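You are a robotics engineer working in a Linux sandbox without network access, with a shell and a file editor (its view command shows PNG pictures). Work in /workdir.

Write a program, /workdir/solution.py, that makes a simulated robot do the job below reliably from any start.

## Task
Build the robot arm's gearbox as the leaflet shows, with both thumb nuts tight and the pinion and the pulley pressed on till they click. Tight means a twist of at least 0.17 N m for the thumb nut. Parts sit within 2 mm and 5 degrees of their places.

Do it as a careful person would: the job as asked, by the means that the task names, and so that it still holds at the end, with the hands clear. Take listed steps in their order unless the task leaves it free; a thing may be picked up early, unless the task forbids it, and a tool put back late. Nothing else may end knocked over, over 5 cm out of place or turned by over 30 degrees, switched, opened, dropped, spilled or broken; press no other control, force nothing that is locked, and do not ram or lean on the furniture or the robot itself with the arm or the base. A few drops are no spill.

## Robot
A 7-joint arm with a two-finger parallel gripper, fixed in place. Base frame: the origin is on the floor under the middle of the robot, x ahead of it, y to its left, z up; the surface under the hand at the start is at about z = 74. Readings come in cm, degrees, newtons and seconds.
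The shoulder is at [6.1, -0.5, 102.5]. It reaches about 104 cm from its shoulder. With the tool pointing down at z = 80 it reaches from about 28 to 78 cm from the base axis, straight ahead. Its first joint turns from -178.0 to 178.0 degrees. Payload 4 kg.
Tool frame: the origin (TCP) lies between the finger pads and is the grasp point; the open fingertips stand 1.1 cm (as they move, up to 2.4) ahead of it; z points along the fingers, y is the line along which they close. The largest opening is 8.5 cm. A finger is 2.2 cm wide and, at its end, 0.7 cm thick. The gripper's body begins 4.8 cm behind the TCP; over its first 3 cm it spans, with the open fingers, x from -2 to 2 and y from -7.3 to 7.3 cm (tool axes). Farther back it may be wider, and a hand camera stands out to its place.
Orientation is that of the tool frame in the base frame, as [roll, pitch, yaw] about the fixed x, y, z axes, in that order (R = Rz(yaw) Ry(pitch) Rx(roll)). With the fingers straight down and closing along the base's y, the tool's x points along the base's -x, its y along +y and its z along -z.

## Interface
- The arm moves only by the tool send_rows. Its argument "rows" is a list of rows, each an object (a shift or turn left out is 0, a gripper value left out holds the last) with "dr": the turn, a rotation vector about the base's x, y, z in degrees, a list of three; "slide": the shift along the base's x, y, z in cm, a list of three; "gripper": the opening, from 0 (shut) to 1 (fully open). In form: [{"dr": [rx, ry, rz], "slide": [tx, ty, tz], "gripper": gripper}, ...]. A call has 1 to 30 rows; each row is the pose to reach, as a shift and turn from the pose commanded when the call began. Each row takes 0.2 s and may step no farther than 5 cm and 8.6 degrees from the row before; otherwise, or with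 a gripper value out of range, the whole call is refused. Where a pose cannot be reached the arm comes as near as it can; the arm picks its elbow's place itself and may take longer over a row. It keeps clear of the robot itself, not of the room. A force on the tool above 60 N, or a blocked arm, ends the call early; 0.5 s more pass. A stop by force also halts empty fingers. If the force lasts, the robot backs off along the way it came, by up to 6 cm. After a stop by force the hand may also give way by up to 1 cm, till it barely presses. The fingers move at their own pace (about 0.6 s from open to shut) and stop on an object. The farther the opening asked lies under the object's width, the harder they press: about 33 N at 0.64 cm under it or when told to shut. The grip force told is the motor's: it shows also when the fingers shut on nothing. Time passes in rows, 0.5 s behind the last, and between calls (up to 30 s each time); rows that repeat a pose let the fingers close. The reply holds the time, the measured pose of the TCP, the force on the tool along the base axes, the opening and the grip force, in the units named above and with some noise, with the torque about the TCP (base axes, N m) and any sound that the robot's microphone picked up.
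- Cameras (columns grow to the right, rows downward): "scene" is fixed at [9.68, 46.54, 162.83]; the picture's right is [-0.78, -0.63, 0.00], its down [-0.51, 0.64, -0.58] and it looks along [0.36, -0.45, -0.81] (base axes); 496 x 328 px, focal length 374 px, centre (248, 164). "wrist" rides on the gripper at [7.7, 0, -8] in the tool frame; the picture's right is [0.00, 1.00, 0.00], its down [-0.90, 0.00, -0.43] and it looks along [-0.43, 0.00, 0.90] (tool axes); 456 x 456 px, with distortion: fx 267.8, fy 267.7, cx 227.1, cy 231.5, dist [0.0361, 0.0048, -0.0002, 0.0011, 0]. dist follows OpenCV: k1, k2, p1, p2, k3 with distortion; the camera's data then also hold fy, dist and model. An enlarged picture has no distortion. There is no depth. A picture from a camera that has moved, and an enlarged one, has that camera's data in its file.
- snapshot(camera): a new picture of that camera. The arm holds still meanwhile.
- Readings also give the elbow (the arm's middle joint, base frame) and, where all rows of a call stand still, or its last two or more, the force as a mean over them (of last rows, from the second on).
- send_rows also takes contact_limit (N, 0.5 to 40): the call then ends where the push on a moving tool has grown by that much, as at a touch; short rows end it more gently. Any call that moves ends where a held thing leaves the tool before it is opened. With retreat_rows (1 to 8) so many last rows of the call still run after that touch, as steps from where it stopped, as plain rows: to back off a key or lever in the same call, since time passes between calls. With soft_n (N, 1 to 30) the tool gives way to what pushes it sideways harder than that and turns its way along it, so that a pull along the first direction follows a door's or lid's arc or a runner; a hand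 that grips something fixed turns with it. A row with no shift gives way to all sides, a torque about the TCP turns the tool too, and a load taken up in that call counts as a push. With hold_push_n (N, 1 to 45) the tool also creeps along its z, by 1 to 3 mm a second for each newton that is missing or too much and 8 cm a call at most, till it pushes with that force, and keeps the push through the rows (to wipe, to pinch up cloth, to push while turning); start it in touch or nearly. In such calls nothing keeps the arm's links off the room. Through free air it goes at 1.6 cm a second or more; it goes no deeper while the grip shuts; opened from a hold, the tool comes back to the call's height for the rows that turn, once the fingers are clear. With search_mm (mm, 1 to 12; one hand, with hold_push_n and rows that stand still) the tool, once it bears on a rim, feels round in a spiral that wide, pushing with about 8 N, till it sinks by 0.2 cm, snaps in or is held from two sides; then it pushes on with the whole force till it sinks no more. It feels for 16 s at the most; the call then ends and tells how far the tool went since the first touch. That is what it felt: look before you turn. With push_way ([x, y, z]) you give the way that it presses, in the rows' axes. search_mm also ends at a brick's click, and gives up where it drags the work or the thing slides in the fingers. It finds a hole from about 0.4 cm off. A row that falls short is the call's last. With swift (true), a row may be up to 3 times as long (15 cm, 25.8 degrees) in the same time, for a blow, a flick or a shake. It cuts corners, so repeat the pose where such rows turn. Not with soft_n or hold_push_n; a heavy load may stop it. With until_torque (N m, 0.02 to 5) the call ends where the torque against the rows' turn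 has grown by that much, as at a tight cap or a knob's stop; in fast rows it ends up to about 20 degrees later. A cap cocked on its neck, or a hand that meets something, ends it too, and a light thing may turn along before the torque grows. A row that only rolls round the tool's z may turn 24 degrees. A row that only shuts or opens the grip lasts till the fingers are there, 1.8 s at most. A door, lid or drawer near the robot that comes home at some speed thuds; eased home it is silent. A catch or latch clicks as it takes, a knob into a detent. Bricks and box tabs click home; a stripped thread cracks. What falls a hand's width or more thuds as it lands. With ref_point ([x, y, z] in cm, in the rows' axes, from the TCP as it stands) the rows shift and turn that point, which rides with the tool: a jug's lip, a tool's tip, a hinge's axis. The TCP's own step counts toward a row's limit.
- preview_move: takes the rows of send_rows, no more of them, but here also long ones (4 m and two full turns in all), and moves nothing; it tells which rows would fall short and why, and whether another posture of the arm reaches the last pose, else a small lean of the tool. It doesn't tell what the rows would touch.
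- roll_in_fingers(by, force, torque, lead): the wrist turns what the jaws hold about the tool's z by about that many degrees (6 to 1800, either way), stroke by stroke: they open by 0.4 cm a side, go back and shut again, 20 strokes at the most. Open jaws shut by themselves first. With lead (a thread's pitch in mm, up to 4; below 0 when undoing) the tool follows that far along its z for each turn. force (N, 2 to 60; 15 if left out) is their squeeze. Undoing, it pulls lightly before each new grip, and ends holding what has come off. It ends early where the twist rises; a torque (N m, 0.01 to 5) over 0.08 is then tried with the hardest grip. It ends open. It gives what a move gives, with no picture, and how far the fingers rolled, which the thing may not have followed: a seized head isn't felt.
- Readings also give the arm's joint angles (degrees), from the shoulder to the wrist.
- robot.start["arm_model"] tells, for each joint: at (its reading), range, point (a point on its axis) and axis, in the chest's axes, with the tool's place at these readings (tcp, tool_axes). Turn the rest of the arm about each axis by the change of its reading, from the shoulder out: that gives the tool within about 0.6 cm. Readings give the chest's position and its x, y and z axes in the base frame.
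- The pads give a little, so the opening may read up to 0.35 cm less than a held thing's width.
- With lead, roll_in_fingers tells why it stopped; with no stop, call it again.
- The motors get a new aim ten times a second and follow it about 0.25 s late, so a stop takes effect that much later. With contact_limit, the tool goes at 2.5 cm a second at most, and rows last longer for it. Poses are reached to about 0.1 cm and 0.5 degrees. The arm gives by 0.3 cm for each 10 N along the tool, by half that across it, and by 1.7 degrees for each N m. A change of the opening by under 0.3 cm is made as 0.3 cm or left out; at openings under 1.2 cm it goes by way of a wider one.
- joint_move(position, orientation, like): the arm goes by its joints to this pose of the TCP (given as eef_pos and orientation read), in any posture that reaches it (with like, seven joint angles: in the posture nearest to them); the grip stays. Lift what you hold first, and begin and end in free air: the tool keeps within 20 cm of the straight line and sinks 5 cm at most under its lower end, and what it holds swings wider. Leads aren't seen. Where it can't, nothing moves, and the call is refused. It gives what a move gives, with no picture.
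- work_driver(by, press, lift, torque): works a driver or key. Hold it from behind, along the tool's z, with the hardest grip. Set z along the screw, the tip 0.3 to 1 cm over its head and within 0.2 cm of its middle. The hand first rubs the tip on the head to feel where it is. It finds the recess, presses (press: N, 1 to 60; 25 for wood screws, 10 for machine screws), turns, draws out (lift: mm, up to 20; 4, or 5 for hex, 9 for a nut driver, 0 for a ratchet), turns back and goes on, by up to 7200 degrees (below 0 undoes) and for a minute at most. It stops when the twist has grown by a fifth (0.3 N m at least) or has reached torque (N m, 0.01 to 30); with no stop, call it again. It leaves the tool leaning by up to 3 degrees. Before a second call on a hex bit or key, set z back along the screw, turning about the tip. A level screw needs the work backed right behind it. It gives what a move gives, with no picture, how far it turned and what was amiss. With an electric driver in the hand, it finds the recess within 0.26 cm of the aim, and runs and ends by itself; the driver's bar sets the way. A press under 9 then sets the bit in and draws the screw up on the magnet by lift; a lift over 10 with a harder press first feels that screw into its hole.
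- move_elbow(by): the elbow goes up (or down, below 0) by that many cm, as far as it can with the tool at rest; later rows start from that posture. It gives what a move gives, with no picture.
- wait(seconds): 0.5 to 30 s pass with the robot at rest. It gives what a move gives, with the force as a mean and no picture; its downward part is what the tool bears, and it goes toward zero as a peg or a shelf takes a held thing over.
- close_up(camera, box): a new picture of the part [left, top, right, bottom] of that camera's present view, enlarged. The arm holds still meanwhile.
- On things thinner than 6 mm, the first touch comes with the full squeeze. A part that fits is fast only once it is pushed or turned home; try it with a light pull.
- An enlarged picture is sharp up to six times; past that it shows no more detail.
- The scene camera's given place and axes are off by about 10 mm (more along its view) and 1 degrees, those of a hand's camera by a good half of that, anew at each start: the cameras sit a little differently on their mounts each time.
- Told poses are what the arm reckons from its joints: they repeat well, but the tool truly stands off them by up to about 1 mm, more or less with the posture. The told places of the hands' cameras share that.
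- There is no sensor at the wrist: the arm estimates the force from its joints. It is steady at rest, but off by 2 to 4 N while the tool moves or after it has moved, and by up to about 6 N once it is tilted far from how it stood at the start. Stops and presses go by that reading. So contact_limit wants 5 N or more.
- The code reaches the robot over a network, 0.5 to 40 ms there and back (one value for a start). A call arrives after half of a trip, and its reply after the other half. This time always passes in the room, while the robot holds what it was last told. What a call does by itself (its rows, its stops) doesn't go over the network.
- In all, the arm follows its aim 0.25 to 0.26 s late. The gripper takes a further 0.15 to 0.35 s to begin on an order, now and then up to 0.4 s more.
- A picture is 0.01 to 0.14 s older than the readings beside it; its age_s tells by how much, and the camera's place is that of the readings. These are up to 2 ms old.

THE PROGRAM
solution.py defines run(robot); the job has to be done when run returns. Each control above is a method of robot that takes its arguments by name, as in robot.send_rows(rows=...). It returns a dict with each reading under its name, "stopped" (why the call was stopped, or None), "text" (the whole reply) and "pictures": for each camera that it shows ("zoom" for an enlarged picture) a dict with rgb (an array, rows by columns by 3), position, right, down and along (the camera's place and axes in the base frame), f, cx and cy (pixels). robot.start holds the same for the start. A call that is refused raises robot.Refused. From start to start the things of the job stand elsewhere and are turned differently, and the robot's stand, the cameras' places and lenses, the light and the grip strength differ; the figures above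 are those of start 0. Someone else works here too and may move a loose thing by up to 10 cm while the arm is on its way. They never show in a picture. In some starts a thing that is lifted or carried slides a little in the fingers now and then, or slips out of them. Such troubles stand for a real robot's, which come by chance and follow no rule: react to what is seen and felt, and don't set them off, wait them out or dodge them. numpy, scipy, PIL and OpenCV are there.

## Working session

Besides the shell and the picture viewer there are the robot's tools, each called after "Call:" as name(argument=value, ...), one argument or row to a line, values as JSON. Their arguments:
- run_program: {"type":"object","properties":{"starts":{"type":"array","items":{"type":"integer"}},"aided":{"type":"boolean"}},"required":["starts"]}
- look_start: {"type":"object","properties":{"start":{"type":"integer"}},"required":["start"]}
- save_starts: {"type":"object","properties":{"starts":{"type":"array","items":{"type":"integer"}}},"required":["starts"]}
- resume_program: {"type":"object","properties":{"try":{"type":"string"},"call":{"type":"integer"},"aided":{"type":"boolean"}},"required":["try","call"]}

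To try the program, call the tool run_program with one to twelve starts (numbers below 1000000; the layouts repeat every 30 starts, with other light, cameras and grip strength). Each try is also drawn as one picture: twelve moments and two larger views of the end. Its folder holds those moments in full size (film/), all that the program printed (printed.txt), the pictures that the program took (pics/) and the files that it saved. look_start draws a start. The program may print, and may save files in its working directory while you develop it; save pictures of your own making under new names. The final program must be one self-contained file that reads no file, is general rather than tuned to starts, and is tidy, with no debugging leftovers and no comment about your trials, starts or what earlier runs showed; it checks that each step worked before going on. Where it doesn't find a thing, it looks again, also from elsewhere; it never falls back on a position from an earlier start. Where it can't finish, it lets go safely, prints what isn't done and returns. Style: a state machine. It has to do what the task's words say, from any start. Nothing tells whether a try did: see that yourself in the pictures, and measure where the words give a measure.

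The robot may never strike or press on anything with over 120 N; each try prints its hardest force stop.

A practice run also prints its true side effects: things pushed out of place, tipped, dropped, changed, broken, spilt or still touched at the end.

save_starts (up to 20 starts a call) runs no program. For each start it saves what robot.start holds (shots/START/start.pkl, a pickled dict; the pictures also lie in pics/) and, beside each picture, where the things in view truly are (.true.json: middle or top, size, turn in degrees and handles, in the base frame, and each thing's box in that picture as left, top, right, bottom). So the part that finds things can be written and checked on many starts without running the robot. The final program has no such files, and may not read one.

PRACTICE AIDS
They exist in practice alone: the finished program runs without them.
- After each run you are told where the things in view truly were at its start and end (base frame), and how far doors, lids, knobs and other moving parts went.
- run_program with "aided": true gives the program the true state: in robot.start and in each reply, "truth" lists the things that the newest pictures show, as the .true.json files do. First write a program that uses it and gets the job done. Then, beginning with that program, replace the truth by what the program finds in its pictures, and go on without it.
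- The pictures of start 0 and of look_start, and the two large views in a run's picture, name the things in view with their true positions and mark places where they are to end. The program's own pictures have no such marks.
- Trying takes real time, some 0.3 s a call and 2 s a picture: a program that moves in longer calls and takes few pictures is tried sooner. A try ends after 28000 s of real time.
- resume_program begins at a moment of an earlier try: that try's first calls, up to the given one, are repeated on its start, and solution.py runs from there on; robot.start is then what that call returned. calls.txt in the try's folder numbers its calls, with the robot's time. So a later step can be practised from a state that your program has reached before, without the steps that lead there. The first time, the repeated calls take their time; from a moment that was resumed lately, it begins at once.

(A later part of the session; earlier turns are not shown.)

```bash
cd /workdir/dev; cat p5_room.py p6_survey.py
```

```text
# ---------------------------------------------------------------- room to move

CARRY_HEIGHT = TABLE + 14.0
JAW_ROOM, TIGHT_JAW_ROOM = 1.4, 0.6
LEANS = (-37, -30, -22, -15, -8, 0, 8, 16, 24, 32, 40, 47, 53)

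# How high the fingertips stand over a standing part's foot, and its width between them.
GRIPS = {
    "pinion": (0.3, 2.27), "axle": (2.8, 0.8), "double gear": (1.25, 2.27), "output gear": (1.3, 1.64),
    "short spacer": (0.3, 1.4), "long spacer": (0.9, 1.4), "pillar": (1.7, 1.7), "bridge": (0.25, 4.8),
    "thumb nut": (0.45, 2.14), "bearing": (0.5, 3.47), "pulley": (0.25, 3.36),
}
# The stretch of a toppled part that is gripped, its width there, and the tilt from which it drops onto its foot.
WAISTS = {
    "pinion": (0, 1.4, 2.25, 35), "axle": (1.5, 4.3, 0.8, 2), "double gear": (0, 1.0, 5.03, 55),
    "output gear": (0, 1.0, 5.03, 50), "short spacer": (0, 1.2, 1.4, 28), "long spacer": (0, 2.4, 1.4, 15),
    "pillar": (0.5, 3.2, 1.7, 12), "bridge": (0, 1.0, 4.8, 30), "thumb nut": (0.5, 1.4, 2.14, 20),
    "bearing": (0, 1.0, 3.47, 50), "pulley": (0, 1.4, 3.36, 42),
}


class Grasp(NamedTuple):
    cost: float
    station: tuple
    width: float
    opening: float


def upright_lean(load):
    """The lean of the hand at which the part in it stands upright."""
    return math.degrees(math.atan2(load.axes[0, 2], -load.axes[2, 2]))


def laying(kind, axis):
    """The lean at which to set down a part held with this axis, and a cost of over 2 if it will not stand.

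    A part that cannot be brought upright in one go is laid on its side.
    """
    leans, basin = np.arange(LEANS[0], LEANS[-1] + 0.1, 0.5), WAISTS[kind][3]
    cosines = axis[0] * np.sin(np.radians(leans)) - axis[2] * np.cos(np.radians(leans))
    tilts = np.degrees(np.arccos(np.clip(np.abs(cosines) if kind in SYMMETRIC else cosines, -1, 1)))
    costs = np.where(tilts <= basin, 0.6 * tilts / basin, 2 + np.minimum(np.abs(tilts - 90) / 20, 1.5)) + np.abs(leans) / 150
    return leans[costs.argmin()], costs.min()


def tips_over_floor(tips, points, lean):
    """How high the fingertips' lower corners stand over the lowest of the points, all in tool axes."""
    up = hand_axes(0, lean)[2]
    return tips @ up - 1.1 * abs(up[0]) - (points @ up).min()


def finger_place(part, marks, axes, leans):
    """Where fingertips cover the marks and keep off the table at the first lean and, if they can, at the last.

    Gives the place and the share of the marks that is covered.
    """
    middle, points = marks.mean(0), np.vstack(part.hulls()) @ axes
    shifts = np.mgrid[-2:2.01:0.05, 0:1, -0.5:1.5:0.05].reshape(3, -1).T
    depths = shifts[:, None] - (marks - middle) @ axes
    cover = np.clip(np.minimum(1.1 - np.abs(depths[..., 0]), depths[..., 2]) / 0.3, 0, 1).mean(1)
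    first, last = (np.maximum(0.15 - tips_over_floor(middle @ axes + shifts, points, lean), 0) for lean in leans)
    best = np.argmax(cover - 20 * first - 0.9 * last - 0.05 * np.linalg.norm(shifts, axis=1))
    return middle + axes @ shifts[best], cover[best]


def standing_holds(part):
    """Ways (cost, fingertips' place, yaw, lean, width) to hold a part that stands."""
    tips, width = GRIPS[part.kind]
    pitch = {"bridge": 180, "pinion": 36, "double gear": 36}.get(part.kind, 10)
    for lean, yaw in itertools.product((0, 8, 16, 22, 28, 34, 40, 46, -8, -16, -22),
                                       part.yaw + np.arange(0, 360, pitch)):
        side = math.copysign(1, lean)
        corner = part.world([0, 0, tips]) - side * heading(yaw) * max(1.1 - abs(lean) / 35, 0.45)
        yield abs(lean) / 50 + 0.5 * bool(lean), corner + hand_axes(yaw, lean)[:, 0] * side * 1.1, yaw, lean, width


def toppled_holds(part):
    """The same for a toppled part: across its axis to right it, or by its ends to lay it elsewhere."""
    low, high, width, _ = WAISTS[part.kind]
    axis, height = part.axes[:, 2], HEIGHTS[part.kind]
    marks = part.world(np.outer(np.linspace(low, high, 16), UP))
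    holds = [(bearing_of(axis) + way, marks, width) for way in range(0, 360, 180 if part.tilt < 176 else 20)]
    if abs(part.tilt - 90) < 12 and "gear" not in part.kind:
        marks = part.world([height / 2 * UP + 0.35 * width * heading(angle) for angle in range(0, 360, 30)])
        holds += [(bearing_of(axis) + way, marks, height) for way in (90, -90)]
    for (yaw, marks, width), lean in itertools.product(holds, LEANS):
        axes = hand_axes(yaw, lean)
        last_lean, cost = laying(part.kind, axis @ axes)
        tips, cover = finger_place(part, marks, axes, (lean, last_lean))
        if cover * (high - low) > 0.07:
            yield cost + abs(lean) / 150 - min(cover * (high - low), 0.5), tips, yaw, lean, width


class Room:
    """What is known to stand on the table, and ways for the hand that keep clear of it."""

    def __init__(self):
        self.things = []

    def having(self, *kinds):
        return [thing for thing in self.things if thing.kind in kinds]

    def forget(self, *things):
        self.things = [thing for thing in self.things if thing not in things]

    def obstacles(self, without=()):
        """Rows of point and the berth that it is given."""
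        return np.vstack([np.zeros((0, 4))] + [
            np.insert(thing.world(thing.shape.cloud), 3, 0.8 * (thing.kind == "leaflet"), axis=1)
            for thing in self.things if thing not in without])

    @staticmethod
    def clearance(obstacles, bodies, position, axes):
        """How near some bodies, given in tool axes, come to the obstacles, up to 3 cm."""
        points, nearest = (obstacles[:, :3] - position) @ axes, 3.0
        for body in bodies:
            local, (low, high) = body.local(points), body.shape.boxes
            near = ((local > low.min(0) - 4) & (local < high.max(0) + 4)).all(1)
            if near.any():
                local = local[near, None]
                gaps = np.linalg.norm(np.maximum(np.maximum(low - local, local - high), 0), axis=2).min(1)
                nearest = min(nearest, (gaps - obstacles[near, 3]).min())
        return nearest

    def route(self, start, end, opening, load=None):
        """Stations that lead up, over everything and down to the end, or None. load is in tool axes."""
        end = (end[0], azimuth(end[0]) + wrap(end[1] - azimuth(end[0])), end[2])
        if posture(end[0], hand_axes(*end[1:])) is None:
            return None
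        bodies, obstacles = [hand_body(opening)] + [load] * (load is not None), self.obstacles()
        corners = np.vstack([points for body in bodies for points in body.hulls()])
        level = CARRY_HEIGHT - min((corners @ hand_axes(0, lean)[2]).min() for lean in (start[2], end[2]))
        gaps = [self.clearance(obstacles, bodies, point, hand_axes(yaw, lean)) for point, yaw, lean in (start, end)]
        margin = min(0.5, min(gaps) - 0.15)
        if gaps[1] < 0.05:
            return None

        def free(*stations):
            return all(posture(*pose, leeway=1) is not None and self.clearance(obstacles, bodies, *pose) > margin
                       for a, b in zip(stations, stations[1:]) for pose in arc(a, b, 1.0))

        def exits(station, detours):
            point, yaw, lean = station
            over = within_reach(at_height(point, max(point[2], level)), yaw, lean)
            ways = [[over]]
            for rise, out, aside in detours:
                place = SHOULDER + min(apart(point, SHOULDER), out) * heading(azimuth(point) + aside)
                inside = within_reach(at_height(place, max(point[2], level + rise)), yaw + aside, lean)
                ways += [[over, inside], [inside]]
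            return [way for way in ways if free(station, *way)]

        if apart(start[0], end[0]) < 8 and free(start, end):
            return [end]
        for detours in ([], [(0, 58, 0), (0, 50, 0)], list(itertools.product((0, 10), (70, 54, 42), (0, 12, -12)))):
            for out, back in itertools.product(exits(start, detours), exits(end, detours)):
                if free(out[-1], back[-1]):
                    return [*out, *back[::-1], end]
        return None

    def grasps(self, part, suits=lambda yaw: True):
        """The ways in which the fingers can close on a part, the best first."""
        obstacles, found = self.obstacles([part]), []
        for cost, tips, yaw, lean, width in toppled_holds(part) if part.toppled else standing_holds(part):
            axes = hand_axes(yaw, lean)
            position = tips - axes[:, 2] * tip_reach(width)
            if posture(position, axes) is None or posture(position + 3.5 * UP, axes) is None:
                continue
            cost += abs(wrap(yaw - azimuth(part.position))) / 300 + 1.5 * (not suits(yaw))
            for opening in (width + JAW_ROOM, width + TIGHT_JAW_ROOM):
                gap = min(self.clearance(obstacles, [hand_body(opening)], position + rise * UP, axes)
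                          for rise in (0, 1.5, 3))
                if gap > 0.1:
                    found.append(Grasp(cost - min(gap, 0.8 if part.toppled else 1.5), (position, yaw, lean),
                                       width, opening))
                    break
                cost += 0.5
        return sorted(found, key=lambda grasp: grasp.cost)[:12]

    def shoves(self, part):
        """Ways (station, shift) to drag a part by its top to where it can be gripped, the best first."""
        obstacles, top, stations, found = self.obstacles([part]), at_height(part.middle, part.top), [], []

        def free(position, yaw, lean):
            return all(posture(place, hand_axes(yaw, lean)) is not None
                       and self.clearance(obstacles, [hand_body(0)], place, hand_axes(yaw, lean)) > 0.25
                       for place in (position, position + 2.5 * UP))

        for lean, edge in ((0, 0), (0, 1), (0, -1), (12, -1), (-12, 1), (24, -1), (-24, 1), (36, -1), (46, -1)):
            for yaw in azimuth(top) + np.array(sorted(range(-150, 151, 10), key=abs)):
                stations.append((top - hand_axes(yaw, lean) @ [1.1 * edge, 0, tip_reach(0)], yaw, lean))
        stations = [station for station in stations if free(*station)]
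        for distance, way in itertools.product((2.5, 4.5, 7.0), range(0, 360, 30)):
            path = np.outer(np.linspace(0, distance, 6), heading(way))
            gaps = [self.clearance(obstacles, [part], shift, np.eye(3)) for shift in path]
            if gaps[1] < min(gaps[0], 0.3) or min(gaps[2:]) < 0.3:
                continue
            station = next(((position, yaw, lean) for position, yaw, lean in stations
                            if all(free(position + shift, yaw, lean) for shift in path[::-2])), None)
            grasps = station and self.grasps(part.moved(path[-1]))
            if grasps:
                rolling = np.linalg.norm(np.cross(part.axes[:, 2], heading(way))) * part.toppled
                found.append((grasps[0].cost + distance / 6 + rolling - gaps[-1] / 6, station, path[-1]))
        return [entry[1:] for entry in sorted(found, key=lambda entry: entry[0])]

    def free_stands(self, load, width, near):
        """Stations at which the held part is set down on a free place, the best first."""
        lean, cost = laying(load.kind, load.axes[:, 2])
        obstacles, points, found = self.obstacles(), np.vstack(load.hulls()), []
        height = max(0.15 - tips_over_floor(tip_reach(width) * UP, points, lean), 0)
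        length = load.axes[:, 0 if load.kind == "bridge" else 2]
        for around, out in itertools.product(range(-44, 61, 4), range(34, 66, 3)):
            place = at_height(SHOULDER + out * heading(around), TABLE + height)
            free = np.hypot(*(obstacles[:, :2] - place[:2]).T).min() - min(RADII[load.kind], 2.5)
            for way in (0, 40, -40, 90, -90, 120, -120) if place[0] > 35 and free > 1.5 else ():
                axes = hand_axes(around + way, lean)
                position = place - at_height(axes @ load.middle, (points @ axes[2]).min())
                if posture(position, axes) is None or posture(position + 6 * UP, axes) is None:
                    continue
                gaps = [self.clearance(obstacles, [body], position, axes) for body in (hand_body(width + JAW_ROOM), load)]
                awkward = 4 * abs(axes @ length @ heading(around)) + abs(out - 55) / 3 if cost > 2 or load.kind == "bridge" else 0
                if min(gaps) > 1.0:
                    found.append((apart(place, near) / 20 + abs(way) / 400 + awkward - gaps[1]
                                  - min(free, 9.0 if cost > 2 else 5.0), (position, around + way, lean)))
        return [station for _, station in sorted(found, key=lambda entry: entry[0])[:12]]


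# ---------------------------------------------------------------- finding things

def paleness(views, sheet):
    """How much of the sheet's lower part is seen to be paler than wood, less how much is not."""
    points, votes = sheet.shape.cloud, 0.0
    points = sheet.world(points[(points[:, 1] < 0) & (points[:, 2] < 12)])
    for view in views:
        pixels = view.project(points)
        tones = view.sample(view.tone, pixels[None])[0]
        votes += (np.clip(0.3 - tones[:, 0] + tones[:, 2], -0.1, 0.1) * view.clear(pixels)).sum()
    return votes


def find_leaflet(views):
    """The leaning sheet, from print that two views share, as a list that may be empty."""
    sift, marks, points = cv2.SIFT_create(contrastThreshold=0.03), [], [np.zeros((0, 3))]
    for view in views:
        keys, codes = sift.detectAndCompute(cv2.cvtColor(view.rgb, cv2.COLOR_RGB2GRAY), np.uint8(~view.blind))
        if len(keys) > 2:
            marks.append((view.eye, view.rays([key.pt for key in keys]), codes))
    for (eye, rays, codes), (other_eye, other_rays, other_codes) in itertools.combinations(marks, 2):
        pairs = np.array([(a.queryIdx, a.trainIdx) for a, b in cv2.BFMatcher().knnMatch(codes, other_codes, k=2)
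                          if a.distance < 0.85 * b.distance], int).reshape(-1, 2)
        first, second = rays[pairs[:, 0]], other_rays[pairs[:, 1]]
        normals = np.cross(first, second)
        sines = np.linalg.norm(normals, axis=1) + 1e-9
        depths = (np.cross(other_eye - eye, second) * normals).sum(1) / sines ** 2
        good = (np.abs(normals @ (other_eye - eye)) < 0.3 * sines) & (sines > 0.15) & (depths > 10) & (depths < 90)
        points.append(eye + first[good] * depths[good, None])
    points = np.vstack(points)
    points = points[(points[:, 2] > TABLE + 1.5) & (points[:, 2] < TABLE + 32)]
    if len(points) < 15:
        return []
    trios = points[np.random.default_rng(0).integers(len(points), size=(3000, 3))]
    normals = unit(np.cross(trios[:, 1] - trios[:, 0], trios[:, 2] - trios[:, 0]) + 1e-9)
    members = np.abs(normals @ points.T - (normals * trios[:, 0]).sum(1)[:, None]) < 0.4
    members &= np.linalg.norm(points - trios[:, :1], axis=2) < 40
    members = members[(members.sum(1) * (np.abs(np.abs(normals[:, 2]) - 0.48) < 0.14)).argmax()]
    if members.sum() < 15:
        return []
    middle = points[members].mean(0)
    normal = np.linalg.svd(points[members] - middle, full_matrices=False)[2][2]
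    normal *= np.sign(normal[2])
    across = unit(np.cross(UP, normal))
    slope = np.cross(normal, across)
    sheet = Thing("leaflet", middle + slope * (TABLE - middle[2]) / slope[2], np.column_stack([across, -normal, slope]))
    sheet = max((sheet.moved(across * shift) for shift in np.arange(-18, 18, 0.5)),
                key=lambda guess: paleness(views, guess))
    note("leaflet", members.sum(), sheet.position, sheet.yaw, sheet.tilt, paleness(views, sheet))  # DBG
    return [sheet] if paleness(views, sheet) > 0 else []


def find_flat(views, thing, top, others=()):
    """Finds a large thing anywhere on the table by the edges of its face at the height top."""
    scale, corner = 5.0, np.array([15.0, -65.0, TABLE + top])
    grid = corner + np.mgrid[:450, :750].T @ np.eye(3)[:2] / scale
    total, count = np.zeros((*grid.shape[:2], 2), np.float32), np.zeros(grid.shape[:2], np.float32)
    for view in views:
        pixels = view.project(grid)
        clear = view.clear(pixels, others)
        total += edge_grain(view.sample(view.tone, pixels), clear) * clear[..., None]
        count += clear
    grain = total / np.maximum(count, 1)[..., None]
    lines = thing.shape.edges(np.array([0, 0, 200.0]))
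    lines, found = lines[np.abs(lines[:, 2] - top) < 0.55], []
    for yaw in range(0, 360, 3):
        spin = turn(UP * yaw)
        drawing, origin = stencil((lines[:, :3] @ spin.T)[:, :2] * scale, (lines[:, 3:6] @ spin.T)[:, :2], lines[:, 6])
        _, score, _, spot = cv2.minMaxLoc(cv2.matchTemplate(grain, drawing, cv2.TM_CCORR))
        found.append(Thing(thing.kind, at_height(corner[:2] + (spot - origin) / scale, TABLE), spin, score, thing.shape))
    best = max(found, key=lambda guess: guess.score)
    note(thing.kind, "template", best.score, np.median([f.score for f in found]))  # DBG
    return refine([view for view in views if view.shows(view.project(best.middle))], best, (1, 1, 0, 0, 0, 3))


def find_spots(view, known):
    """Places on the table where something stands out from the wood, and how wide it is."""
    ground = np.log(cv2.medianBlur(view.rgb, 61).astype(np.float32) + 20)
    change = view.tone - ground
    shade = change.mean(2)
    strength = np.hypot(np.linalg.norm(change - shade[..., None], axis=2) / 0.11, shade / 0.42)
    odd = (strength > 1) & ~view.blind & ~view.cover(known, 3)
    odd = cv2.morphologyEx(np.uint8(odd), cv2.MORPH_CLOSE, disc(1))
    count, labels, stats, _ = cv2.connectedComponentsWithStats(odd)
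    spots = []
    for k in range(1, count):
        pixels = np.argwhere(labels == k)[:, ::-1]
        weights = strength[pixels[:, 1], pixels[:, 0]] ** 3
        pixel = weights @ pixels / weights.sum()
        if stats[k, 4] >= 10 and view.rays(pixel)[2] < -0.55:
            point = view.meet(pixel, (TABLE + 1) * UP)
            if 24 < point[0] < 102 and -60 < point[1] < 85:
                spots.append((point, math.sqrt(stats[k, 4]) / view.scale(point), np.cbrt(weights.max())))
    return spots


# Each part's colour (log red over green, log blue over green), and how well its edges fit at best.
LOOKS = {
    "pinion": (1.05, 0.0, 0.45), "double gear": (-0.8, -0.55, 0.4), "output gear": (0.5, -0.95, 0.4),
    "short spacer": (-0.32, 0.39, 0.78), "long spacer": (0.22, -1.1, 0.73), "pillar": (0.06, -0.12, 0.8),
    "thumb nut": (0.21, -0.6, 0.6), "bearing": (0.12, -0.22, 0.8), "pulley": (0.4, 0.7, 0.7),
    "axle": (0.2, -0.25, 0.62),
}


def edge_likeness(thing):
    return min(thing.score / (LOOKS[thing.kind][2] if thing.kind in LOOKS else 0.7), 1.15)


def likeness(view, thing):
    """About 1 where the picture shows the thing's edges and colour, 0 or less where it does not."""
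    if thing.kind in ("bridge", "bearing", "axle") and thing.position[2] > TABLE + 0.2 or thing.kind == "bridge":
        return edge_likeness(thing)
    inside = cv2.erode(np.uint8(view.cover([thing])), disc(0.06 * view.scale(thing.middle))) > 0
    if not inside.any():
        return 0.0
    red, green, blue = np.median(view.tone[inside], 0)
    colour = LOOKS[thing.kind][:2]
    off = math.hypot(red - green - colour[0], blue - green - colour[1])
    return edge_likeness(thing) - max(off - 0.15 - 0.2 * math.hypot(*colour), 0) * 2


def identify(view, point):
    """The part that stands near a point of the table, or None."""
    fits = [locate(view, Thing(kind, at_height(point, TABLE)), 1.8) for kind in LOOKS if kind != "axle"]
    merits = [likeness(view, thing) for thing in fits]
    note("identify", point, [(fits[k].kind, round(float(merits[k]), 2)) for k in np.argsort(merits)[:-3:-1]])  # DBG
    return fits[np.argmax(merits)] if max(merits) > 0.62 else None



# ---------------------------------------------------------------- parts that have fallen

# The colours of the parts that take a tinge from the table while they stand on it.
GREYS = {"axle": (0.02, -0.03), "pillar": (0.02, -0.04), "bearing": (0.04, -0.06), "bridge": (0.03, -0.08)}


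def tint(tone, kind):
    """How well each pixel has the kind's colour, from 0 to 1."""
    red, green, blue = np.moveaxis(tone, -1, 0)
    colour = GREYS.get(kind) or 1.12 * np.array(LOOKS[kind][:2])
    off = np.hypot(red - green - colour[0], blue - green - colour[1]) / (0.16 + 0.36 * math.hypot(*colour))
    dark = np.clip((np.percentile(green, 70) - green) / 0.6, 0, 1) if kind == "pillar" else 1
    return np.float32(np.exp(-off ** 2) * dark)


def silhouette(view, thing, radius):
    """A drawing round the thing's middle: its outline's grain, and its inside against its surroundings."""
    mask = np.zeros((2 * radius + 1,) * 2, np.uint8)
    for points in thing.hulls():
        pixels = np.int32(16 * (view.project(points) - view.project(thing.middle) + radius))
        cv2.fillConvexPoly(mask, cv2.convexHull(pixels), 1, shift=4)
    mask = np.float32(cv2.erode(mask, disc(1)) + mask) / 2
    gx, gy = (cv2.Sobel(cv2.GaussianBlur(mask, (0, 0), 0.5), cv2.CV_32F, k, 1 - k) for k in (1, 0))
    slope, around = np.hypot(gx, gy) + 1e-6, cv2.dilate(mask, disc(3)) - mask
    grain = np.dstack([gy * gy - gx * gx, -2 * gx * gy]) / slope[..., None] / slope.sum()
    return np.dstack([grain, mask / mask.sum() - around / around.sum()])


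def line_drawing(view, thing, radius):
    """The same with all edges in place of the outline."""
    drawing, (points, tangents, weights) = silhouette(view, thing, radius), thing.edges(view.eye)
    pixels, ways = view.outline(points, tangents)
    edges, (left, top) = stencil(np.clip(pixels - view.project(thing.middle) + radius, 0, 2 * radius), ways, weights)
    drawing *= np.float32([0, 0, 0.1 if thing.kind in GREYS else 0.4])
    drawing[top:top + edges.shape[0], left:left + edges.shape[1], :2] = edges
    return drawing


def match_in_space(views, guesses, reach, scale, draw, known):
    """Slides guesses with one middle through space; gives the one that fits all views best.

    The views are brought to scale pixels a cm, and what the known things explain is left out.
    """
    middle, kind, layers, best = guesses[0].middle, guesses[0].kind, [], None
    grid = np.stack(np.meshgrid(*[np.arange(-r, r + 1e-6, 1 / scale, np.float32) for r in reach]), -1)
    grid = grid[grid[..., 2] > TABLE + 0.2 - middle[2]] + middle
    taken = np.any([thing.shape.contains(thing.local(grid - 0.25 * UP)) for thing in known], 0)
    grid = grid if np.all(taken) or not known else grid[~taken]
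    radius = math.ceil(1.15 * scale * guesses[0].shape.ball[1]) + 4
    for view in views:
        view = view.shrunk(max(view.scale(middle) / scale, 1))
        clues = np.dstack([view.grain(1), tint(view.tone, kind)])
        clues[view.cover([thing for thing in known if thing.kind == kind])] = 0
        for thing in known:
            pixels = view.project(thing.edges(view.eye, [other for other in known if other is not thing])[0])
            for column, row in pixels[view.shows(pixels, 1)].round().astype(int):
                clues[row - 1:row + 2, column - 1:column + 2, :2] = 0
        column, row = np.clip(view.project(grid).round().astype(int), 0, view.size - 1).T
        layers.append((view, np.pad(clues, [(radius, radius)] * 2 + [(0, 0)]), row * view.size[0] + column))
    for guess in guesses:
        scores = sum(cv2.matchTemplate(clues, draw(view, guess, radius), cv2.TM_CCORR).ravel()[cells]
                     for view, clues, cells in layers) / len(views)
        if best is None or scores.max() > best.score:
            best = guess.moved(grid[scores.argmax()] - middle)
            best.score = scores.max()
    return best


def find_fallen(views, kind, point, levels, known):
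    """The part near a point, at rest on one of the levels or propped up anyhow, with its likeness as its score."""
    def posed(tilts, level=None):
        step = {"axle": 6, "bridge": 4}.get(kind, 15)
        things = [Thing(kind, point - axes @ SHAPES[kind].ball[0], axes) for tilt in tilts
                  for yaw in (np.arange(0, 360, step) if tilt % 180 or kind == "bridge" else [0])
                  for axes in [turn(UP * yaw) @ turn([0, tilt, 0])]]
        return things if level is None else [thing.moved(UP * (level - thing.floor)) for thing in things]

    def settle(guesses, reach, slack):
        guesses = [spin.moved(guess.middle - spin.middle) for guess in guesses for spin in spins(guess)]
        thing = match_in_space(views, guesses, reach, 10 if kind == "bridge" else 20, line_drawing, known)
        drawn, thing = thing.score, phase_small_teeth(views[0], thing, known)
        for _ in range(2):
            thing = refine(views, thing, slack, screens=known)
        thing.parts = (drawn, thing.score)  # DBG
        thing.score = (0.5 * drawn + thing.score) / (1.5 * LOOKS[kind][2] if kind in LOOKS else 1.1)
        if kind == "axle":
            thing.score *= 1.0 if thing.toppled else 1.4
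        else:
            colour = np.mean(np.hstack([tint(view.tone, kind)[view.cover([thing])] for view in views] + [0]))
            thing.score -= 1.6 * max(0.42 - colour, 0)
            thing.parts += (colour,)  # DBG
        return thing

    scale, wide = (4.0, 6) if kind == "bridge" else (np.clip(14 / SHAPES[kind].ball[1], 6.5, 10), 3)
    fits = []
    for level, tilt in itertools.product(levels, RESTS[kind]):
        guesses, reach = posed([tilt], level), (wide, wide, 0)
        if len(guesses) > 1:
            rough = match_in_space(views, guesses, reach, scale, silhouette, known)
            guesses, reach = [rough.moved(twist=UP * a, pivot=rough.middle) for a in range(-8, 9, 2)], (0.3, 0.3, 0)
        fits.append(settle(guesses, reach, (1, 1, 0.03, 0.3, 0.3, 10)))
    tilts = (0, 10, 20, 30) if kind == "bridge" else (0, 20, 45, 70, 90, 120, 140, 160)[:5 if kind in SYMMETRIC else 8]
    rough = match_in_space(views, posed(tilts), (wide, wide, 3), scale, silhouette, known)
    rough = match_in_space(views, [rough.moved(twist=rough.axes @ [a, b, 0], pivot=rough.middle)
                                   for a in range(-12, 13, 4) for b in range(-12, 13, 4)],
                           (0.4, 0.4, 0.6), 2 * scale, silhouette, known)
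    flips = [rough, rough.moved(twist=180 * rough.axes[:, 2], pivot=rough.middle)][:1 + (kind == "bridge")]
    fits.append(settle(flips, (0.3, 0.3, 0.4), (1, 1, 1, 8, 8, 10)))
    fits[-1].score *= 0.88
    note("fallen", kind, point, [(round(t.tilt), round(t.floor - TABLE, 1), round(float(t.score), 2)) for t in fits])  # DBG
    return max(fits, key=lambda thing: thing.score).foot_down()


def tinted_spots(view, kind, known):
    """Places where the view shows a patch of the kind's colour and size that is not explained."""
    colour = tint(view.tone, kind)
    masks = [thing for thing in known if kind in GREYS or thing.kind in (kind, "leaflet", "frame")]
    odd = (colour - np.median(colour) > 0.3) & ~view.blind & ~view.cover(masks, 2)
    _, _, stats, pixels = cv2.connectedComponentsWithStats(cv2.morphologyEx(np.uint8(odd), cv2.MORPH_CLOSE, disc(1)))
    usual, spots = {"axle": 4.5, "bridge": 90.0}.get(kind, 3 * RADII[kind] ** 2), []
    for area, pixel in zip(stats[1:, 4], pixels[1:]):
        if view.rays(pixel)[2] < -0.55:
            point = view.meet(pixel, (TABLE + 1) * UP)
            misfit = abs(math.log(area / view.scale(point) ** 2 / usual))
            if misfit < 1.7 and 20 < apart(point, SHOULDER) < 92:
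                spots.append((misfit, point))
    return [point for _, point in sorted(spots, key=lambda spot: spot[0])[:3]]
```

```bash
cd /workdir/dev; sed -n 1,320p p7_job.py
```

```text
# ---------------------------------------------------------------- the job

@dataclass
class Step:
    """A part of the leaflet. Heights are those of its foot over the frame's."""
    name: str
    kind: str
    x: float                # its place along the frame
    seat: float             # its height at home
    peg: str                # what it goes onto or into
    entry: float            # its height where it first meets that
    slide: float = 0.0      # the last bit that it slides by itself, where the fingers have no room
    meshes: str = None      # the gear whose small teeth it meets
    pressed: bool = False


STEPS = [
    Step("pinion", "pinion", MOTOR, BOSS, "shaft", MOTOR_TOP, pressed=True),
    Step("axle 1", "axle", AXLES[0], AXLE_FOOT, "hole", BOSS),
    Step("axle 2", "axle", AXLES[1], AXLE_FOOT, "hole", BOSS),
    Step("axle 3", "axle", AXLES[2], AXLE_FOOT, "hole", BOSS),
    Step("gear on axle 1", "double gear", AXLES[0], BOSS, "axle 1", AXLE_TOP, meshes="pinion"),
    Step("spacer on axle 2", "short spacer", AXLES[1], BOSS, "axle 2", AXLE_TOP, slide=0.9),
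    Step("spacer on axle 3", "long spacer", AXLES[2], BOSS, "axle 3", AXLE_TOP),
    Step("gear on axle 2", "double gear", AXLES[1], BOSS + 1.2, "axle 2", AXLE_TOP, meshes="gear on axle 1"),
    Step("spacer on axle 1", "short spacer", AXLES[0], BOSS + 2.3, "axle 1", AXLE_TOP),
    Step("output gear", "output gear", AXLES[2], BOSS + 2.4, "axle 3", AXLE_TOP, meshes="gear on axle 2"),
    Step("pillar 1", "pillar", STUDS[0], PLATE, "stud", STUD_TOP),
    Step("pillar 2", "pillar", STUDS[1], PLATE, "stud", STUD_TOP),
    Step("bridge", "bridge", 0.0, PLATE + 3.7, "frame", STUD_TOP),
    Step("thumb nut 1", "thumb nut", STUDS[0], PLATE + 4.7, "stud", STUD_TOP, slide=0.5),
    Step("thumb nut 2", "thumb nut", STUDS[1], PLATE + 4.7, "stud", STUD_TOP, slide=0.5),
    Step("bearing", "bearing", AXLES[2], PLATE + 4.2, "output gear", BOSS + 5.1),
    Step("pulley", "pulley", AXLES[2], BOSS + 5.2, "output gear", BOSS + 6.4, pressed=True),
]

# Lookouts over the table: azimuth, distance from the shoulder, and lean of the hand.
LOOKOUTS = [(-24, 36, 11), (6, 36, 11), (38, 36, 11), (48, 56, 23), (26, 56, 23), (4, 56, 23), (-18, 56, 23)]
MORE_LOOKOUTS = [(-38, 50, 20), (-8, 46, 16), (16, 46, 16), (60, 42, 14), (64, 58, 26), (36, 62, 32), (-28, 62, 32)]
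NUT_TORQUE, LAST_TURN = 0.2, 16
SETBACKS = 14
LEDGES = {"frame": (PLATE,), "bridge": (1.0,), "rack": (1.8, RACK_FLOOR)}
FIRM_GRIP = (0.5, 0.5, 0.02, 0.2, 0.3, 10.0)
SINKING = (0, 0.1, 0.5, 0, 0, 10.0)


class Builder:
    """The state machine. Each state is a method that does its work and gives the next state."""

    def __init__(self, robot):
        self.robot, self.arm, self.room = robot, Arm(robot), Room()
        self.eyes = Eyes(robot, self.arm)
        self.gearbox, self.fitted, self.doubts = None, {}, []
        self.part = None          # the step's part as it stands before it is picked
        self.load = None          # the part in the fingers, in tool axes
        self.goal = None          # where the arm is to bring it
        self.placed = None        # the part on the gearbox, till it is checked
        self.missed_at = None     # where the part was lost
        self.width = self.clicks = self.fastenings = self.setbacks = 0
        self.fast = self.gearbox_sought = False

    def run(self):
        state = self.survey
        while state:
            note("--", state.__name__, self.step.name if self.step else "")  # DBG
            try:
                state = state()
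            except (Trouble, self.robot.Refused) as trouble:
                print(f"{self.step.name if self.step else 'end'}: {trouble}")
                note("TROUBLE", trouble, self.arm.stopped, truth_of(self))  # DBG
                self.setbacks += 1
                state = self.recover if self.setbacks <= SETBACKS + 3 else None
        undone = self.doubts + [step.name for step in STEPS if step.name not in self.fitted]
        print("Not done: " + ", ".join(undone) if undone else "The gearbox is built.")

    # ---- helpers

    @property
    def step(self):
        return STEPS[len(self.fitted)] if len(self.fitted) < len(STEPS) else None

    @property
    def span(self):
        return 2 * SHAPES[self.step.kind].ball[1] + 1

    def holding(self):
        return self.load is not None and abs(self.arm.width - self.width) < 0.3

    def fit_to_insert(self):
        """Whether the part sits in the fingers so that it can go in."""
        least, most = (-24, 48) if self.step.kind == "axle" else (-12, 12)
        return (least < upright_lean(self.load) < most and abs(self.load.axes[1, 2]) < 0.06
                and abs(self.width - GRIPS[self.step.kind][1]) < 0.3
                and self.can_lay(0 if self.load.axes[0, 0] > 0 else 180))

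    def held(self):
        return self.load.carried_by(Thing("fingers", self.arm.position, self.arm.axes, shape=Shape()))

    def reach(self, station, opening=None, height=0.0):
        """Goes to a station, or that high over it, if there is a way."""
        arm, (position, yaw, lean) = self.arm, station
        end = within_reach(position + height * UP, yaw, lean) if height else station
        route = self.room.route(arm.station, end, arm.width if opening is None else opening, self.load)
        if route:
            if opening is not None and opening < arm.width - 1:
                arm.grip(opening)
            if not arm.swing(route, opening) or arm.twisted:
                raise Trouble(arm.stopped or "the arm left its posture")
            arm.lift_elbow()
        return bool(route)

    def go(self, stations, opening=None, height=0.0):
        """Goes to the first of the stations that can be reached; gives it."""
        for station in stations:
            if self.reach(station, opening, height):
                return station
        raise Trouble("the hand has no way to its place")

    def approach(self, part, height):
        """Goes over the best grasp of a part that can be reached; gives it, or None."""
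        grasps = self.room.grasps(part, lambda yaw: self.can_lay(yaw - part.yaw))
        return next((grasp for grasp in grasps if self.reach(grasp.station, grasp.opening, height)), None)

    def set_gearbox(self, pose):
        self.room.forget(self.gearbox)
        self.gearbox = Thing("frame", pose.position, pose.axes, pose.score,
                             Assembly([Thing("frame", np.zeros(3)), *self.fitted.values()]))
        self.room.things.append(self.gearbox)

    def work_yaw(self):
        """The hand's yaw over the gearbox: the fingers close across it."""
        around = azimuth(self.gearbox.world([self.step.x, 0, 0]))
        return around + wrap(self.gearbox.yaw - around, 180)

    def can_lay(self, yaw):
        """Whether the wrist can turn a part that is held at this yaw to it into line with the gearbox."""
        return self.step.kind != "bridge" or abs(wrap(self.gearbox.yaw + yaw - azimuth(self.gearbox.position))) < 148

    def look_from(self, lookout):
        around, out, lean = lookout
        self.go([(at_height(SHOULDER + out * heading(around), TABLE + 36), around, lean)],
                None if self.load else FULL_OPENING)
        view = self.eyes.snapshot()
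        if self.load:
            view.blind |= view.cover([self.held()], 4)
        return view

    def views_of(self, point, span):
        """Enlarged pictures of a point from three sides."""
        eyes, stands, views = self.eyes, [], []
        for way, lean in itertools.product(range(-120, 121, 30), (0, 12, 24, 36)):
            axes = hand_axes(azimuth(point) + way, lean)
            eye = point - 25 * axes @ eyes.tilt[:, 2]
            hidden = any(thing.shape.hides(thing.local([point + 0.5 * UP]), thing.local(eye))[0]
                         for thing in self.room.having("frame", "leaflet"))
            stands.append((eye, 20 * hidden + abs(way) / 100 + lean / 6,
                           (eye - axes @ eyes.place, azimuth(point) + way, lean)))
        for _ in range(3):
            others = [view.eye for view in views] or [point]
            stands.sort(key=lambda stand: stand[1] - min(12, *(apart(stand[0], other) for other in others)))
            if any(self.reach(station, FULL_OPENING) for _, _, station in stands):
                views.append(eyes.zoom(point, span))
        return views

    def examine(self, point, without):
        """The step's part, if it stands or lies anyhow near the point."""
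        kind = self.step.kind
        known = [piece for thing in self.room.things if thing.kind != "unknown" and thing is not without
                 for piece in thing.pieces() if apart(piece.middle, point) < piece.shape.ball[1] + self.span + 4]
        levels = [TABLE] + [thing.position[2] + ledge for thing in known for ledge in LEDGES.get(thing.kind, ())
                            if (np.abs(thing.local(point)[:2]) < thing.shape.boxes[1].max(0)[:2] + 3).all()]
        views = self.views_of(point, self.span + 6)
        if len(views) < 2:
            return None
        part = find_fallen(views, kind, point, [level for level in levels if abs(level + 1 - point[2]) < 2.5], known)
        for view in views: sketch("exam", view, [part], known)  # DBG
        note("exam", part.middle, part.tilt, part.score, truth_of(self))  # DBG
        return part if part.score > 0.64 else None

    def suspects(self, near):
        """Looks round, first near a point, and gives each place worth examining with what seems to stand there."""
        kind, room, lookouts = self.step.kind, self.room, LOOKOUTS + MORE_LOOKOUTS
        if near is not None:
            lookouts = [(azimuth(near) + aside, np.clip(apart(near, SHOULDER) - 4, 34, 60), 16)
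                        for aside in (0, 20, -20)] + lookouts
        for count, lookout in enumerate(lookouts):
            before, view = room.having(kind), self.look_from(lookout)
            if kind in ("bridge", "axle"):
                self.find_large_things([view])
            self.take_stock(view, 1.8 if count < 3 else 1.3)
            yield from [(thing.middle, thing) for thing in room.having(kind) if thing not in before]
            known = [thing for thing in room.things if thing.kind != "unknown"]
            yield from [(point, None) for point in tinted_spots(view, kind, known)]
            if count == 2:
                tops = [piece.world([x, 0, LEDGES[piece.kind][0] + 1]) for thing in known for piece in thing.pieces()
                        for x in {"frame": (-7.5, -2.5, 2.5, 7.5), "bridge": (-7.5, -2.5, 2.5, 7.5),
                                  "rack": (-3, 3)}.get(piece.kind, ())]
                yield from [(point, None) for point in tops if near is None or apart(point, near) < 25]

    def find_large_things(self, views):
        """Looks for the bridge and for the rack with its axles, as far as they are still wanted."""
        room = self.room
        for kind, top in (("bridge", 1.0), ("rack", 1.8)):
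            if kind in self.fitted:
                continue
            others = [thing for thing in room.having("frame", "leaflet", "bridge") if thing.kind != kind]
            thing = find_flat(views, Thing(kind, np.zeros(3)), top, others)
            note(kind, thing.position, thing.yaw, thing.score)  # DBG
            if thing.score > 0.3 and not any(apart(thing.middle, old.middle) < 0.5 for old in room.having(kind)):
                room.forget(*room.having(kind))
                room.things.append(thing)
                if kind == "rack" and "axle 3" not in self.fitted:
                    room.forget(*room.having("axle"))
                    room.things += [Thing("axle", thing.world([x, 0, RACK_FLOOR])) for x in RACK_SLOTS]

    def take_stock(self, view, least=1.8):
        """Looks closely at all that stands out in a view from here and is not known yet."""
        room = self.room
        known = [thing for thing in room.things if thing.kind != "unknown"]
        for point, width, strength in find_spots(view, known):
            if strength < least or not view.shows(view.project(point), 12):
                continue
            if any(apart(thing.middle, point) < RADII[thing.kind] + 0.8 for thing in room.having(*LOOKS)):
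                continue
            close = self.eyes.zoom(point, 9.0) if width < 7 else None
            thing = identify(close, point) if close else None
            if close: sketch("spot", close, [thing])  # DBG
            if thing and any(apart(other.middle, thing.middle) < 1.0 for other in room.having(*LOOKS)):
                continue
            if not thing and strength > 2.5 and width > 1.2 and apart(point, SHOULDER) > 34:
                thing = Thing("unknown", at_height(point, TABLE), shape=Shape().drum(0.55 * width, 0, min(width, 12)))
            if thing:
                room.forget(*[other for other in room.having("unknown") if apart(other.position, thing.position) < 2.5])
                room.things.append(thing)

    def see_load(self, screens=()):
        """Fits the held part in a picture, for it may have slid. Gives it and the fingers."""
        view = self.eyes.zoom(self.held().middle, self.span + 1)
        hand = self.eyes.hand(view, self.arm.width)
        screens, level = [hand, *screens], hand_axes(self.arm.yaw)
        expected = self.load.carried_by(hand)
        sunk = match(view, [expected.moved(-UP * depth) for depth in np.arange(-0.8, 1.6, 0.08)], 0.02, screens)
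        held, sunk = (refine([view], guess, SINKING, level, screens) for guess in (expected, sunk))
        note("load", self.load.position, self.load.score, "firm", held.position - expected.position, held.score,  # DBG
             "sunk", sunk.position - expected.position, sunk.score)  # DBG
        if sunk.score > 1.12 * held.score:
            held = sunk
        if held.score < 0.72 * self.load.score:
            pads = hand.world([0, 0, tip_reach(self.arm.width) - 0.5])
            askew = match(view, [guess.moved(-UP * depth, hand.axes[:, 1] * pitch, pads)
                                 for guess in (expected, held) for depth in (-0.4, 0, 0.4, 0.8)
                                 for pitch in range(-24, 25, 4)], 0.6, screens)
            for _ in range(2):
                askew = refine([view], askew, (1, 0.3, 0.1, 0.5, 8, 10), level, screens)
            note("askew", askew.position - expected.position, askew.tilt, askew.score)  # DBG
            if askew.score > 1.2 * held.score:
                held = askew
        if np.linalg.norm(held.position - expected.position) > 0.15: note("SLID", held.position, truth_of(self))  # DBG
        sketch("held", view, [held], screens)  # DBG
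        self.load = held.relative_to(hand)
        return held, hand

    def see_gearbox(self, view, screens):
        box = match(view, [self.gearbox], 0.6, screens)
        box = refine([view], box, (0.5, 0.5, 0, 0, 0, 0.15), screens=screens)
        note("box", self.gearbox.local(box.position), box.yaw - self.gearbox.yaw, box.score)  # DBG
        return box

    def over_seat(self):
        """How high the held part stands over its seat."""
        return self.held().position[2] - self.goal.position[2]

    # ---- states

    def survey(self):
        arm, room = self.arm, self.room
        around, out, lean = LOOKOUTS[0]
        arm.unfold(at_height(SHOULDER + out * heading(around), TABLE + 36), around, lean)
        lookouts = LOOKOUTS + (MORE_LOOKOUTS if self.setbacks else [])
        views = [self.look_from(lookout) for lookout in lookouts]
        frame = find_frame(views)
        note("frame", frame and (frame.position, frame.yaw, frame.score))  # DBG
        room.things = [frame] if frame else []
        frame = frame and self.eyes.calibrate(frame, room)
        if not frame:
            raise Trouble("the frame was not found")
        for view in views:
            view.remount(self.eyes.mount)
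        room.things = find_leaflet(views)
        self.set_gearbox(frame)
        self.find_large_things(views)
        for lookout in lookouts:
            self.take_stock(self.look_from(lookout))
        note("STOCK", [(t.kind, t.position[:2].round(1).tolist()) for t in room.things])  # DBG
        return self.fetch

    def fetch(self):
        """Goes over the step's part and makes sure where it stands."""
        parts = self.room.having(self.step.kind)
        if not parts:
            return self.search
        self.part = part = min(parts, key=lambda thing: (not thing.toppled, apart(thing.middle, self.gearbox.position)))
        if part.toppled:
            return self.pick
        if not self.approach(part, HEIGHTS[part.kind] + 4):
            return self.shove
        view = self.eyes.zoom(part.middle, self.span + 2)
        screens = [self.eyes.hand(view, self.arm.width), *self.room.having("rack", "frame")]
        self.part = locate(view, part, 1.2, screens)
        sketch("look", view, [self.part], screens)  # DBG
        note("look", self.part.position - part.position, self.part.score, likeness(view, self.part), "lean", self.arm.lean)  # DBG
        self.room.forget(part)
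        if likeness(view, self.part) < 0.55:
            self.missed_at = None if part.kind == "axle" and len(parts) > 1 else part.position
            raise Trouble(f"the {part.kind} is not where it was")
        self.room.things.append(self.part)
        return self.pick

    def search(self):
```

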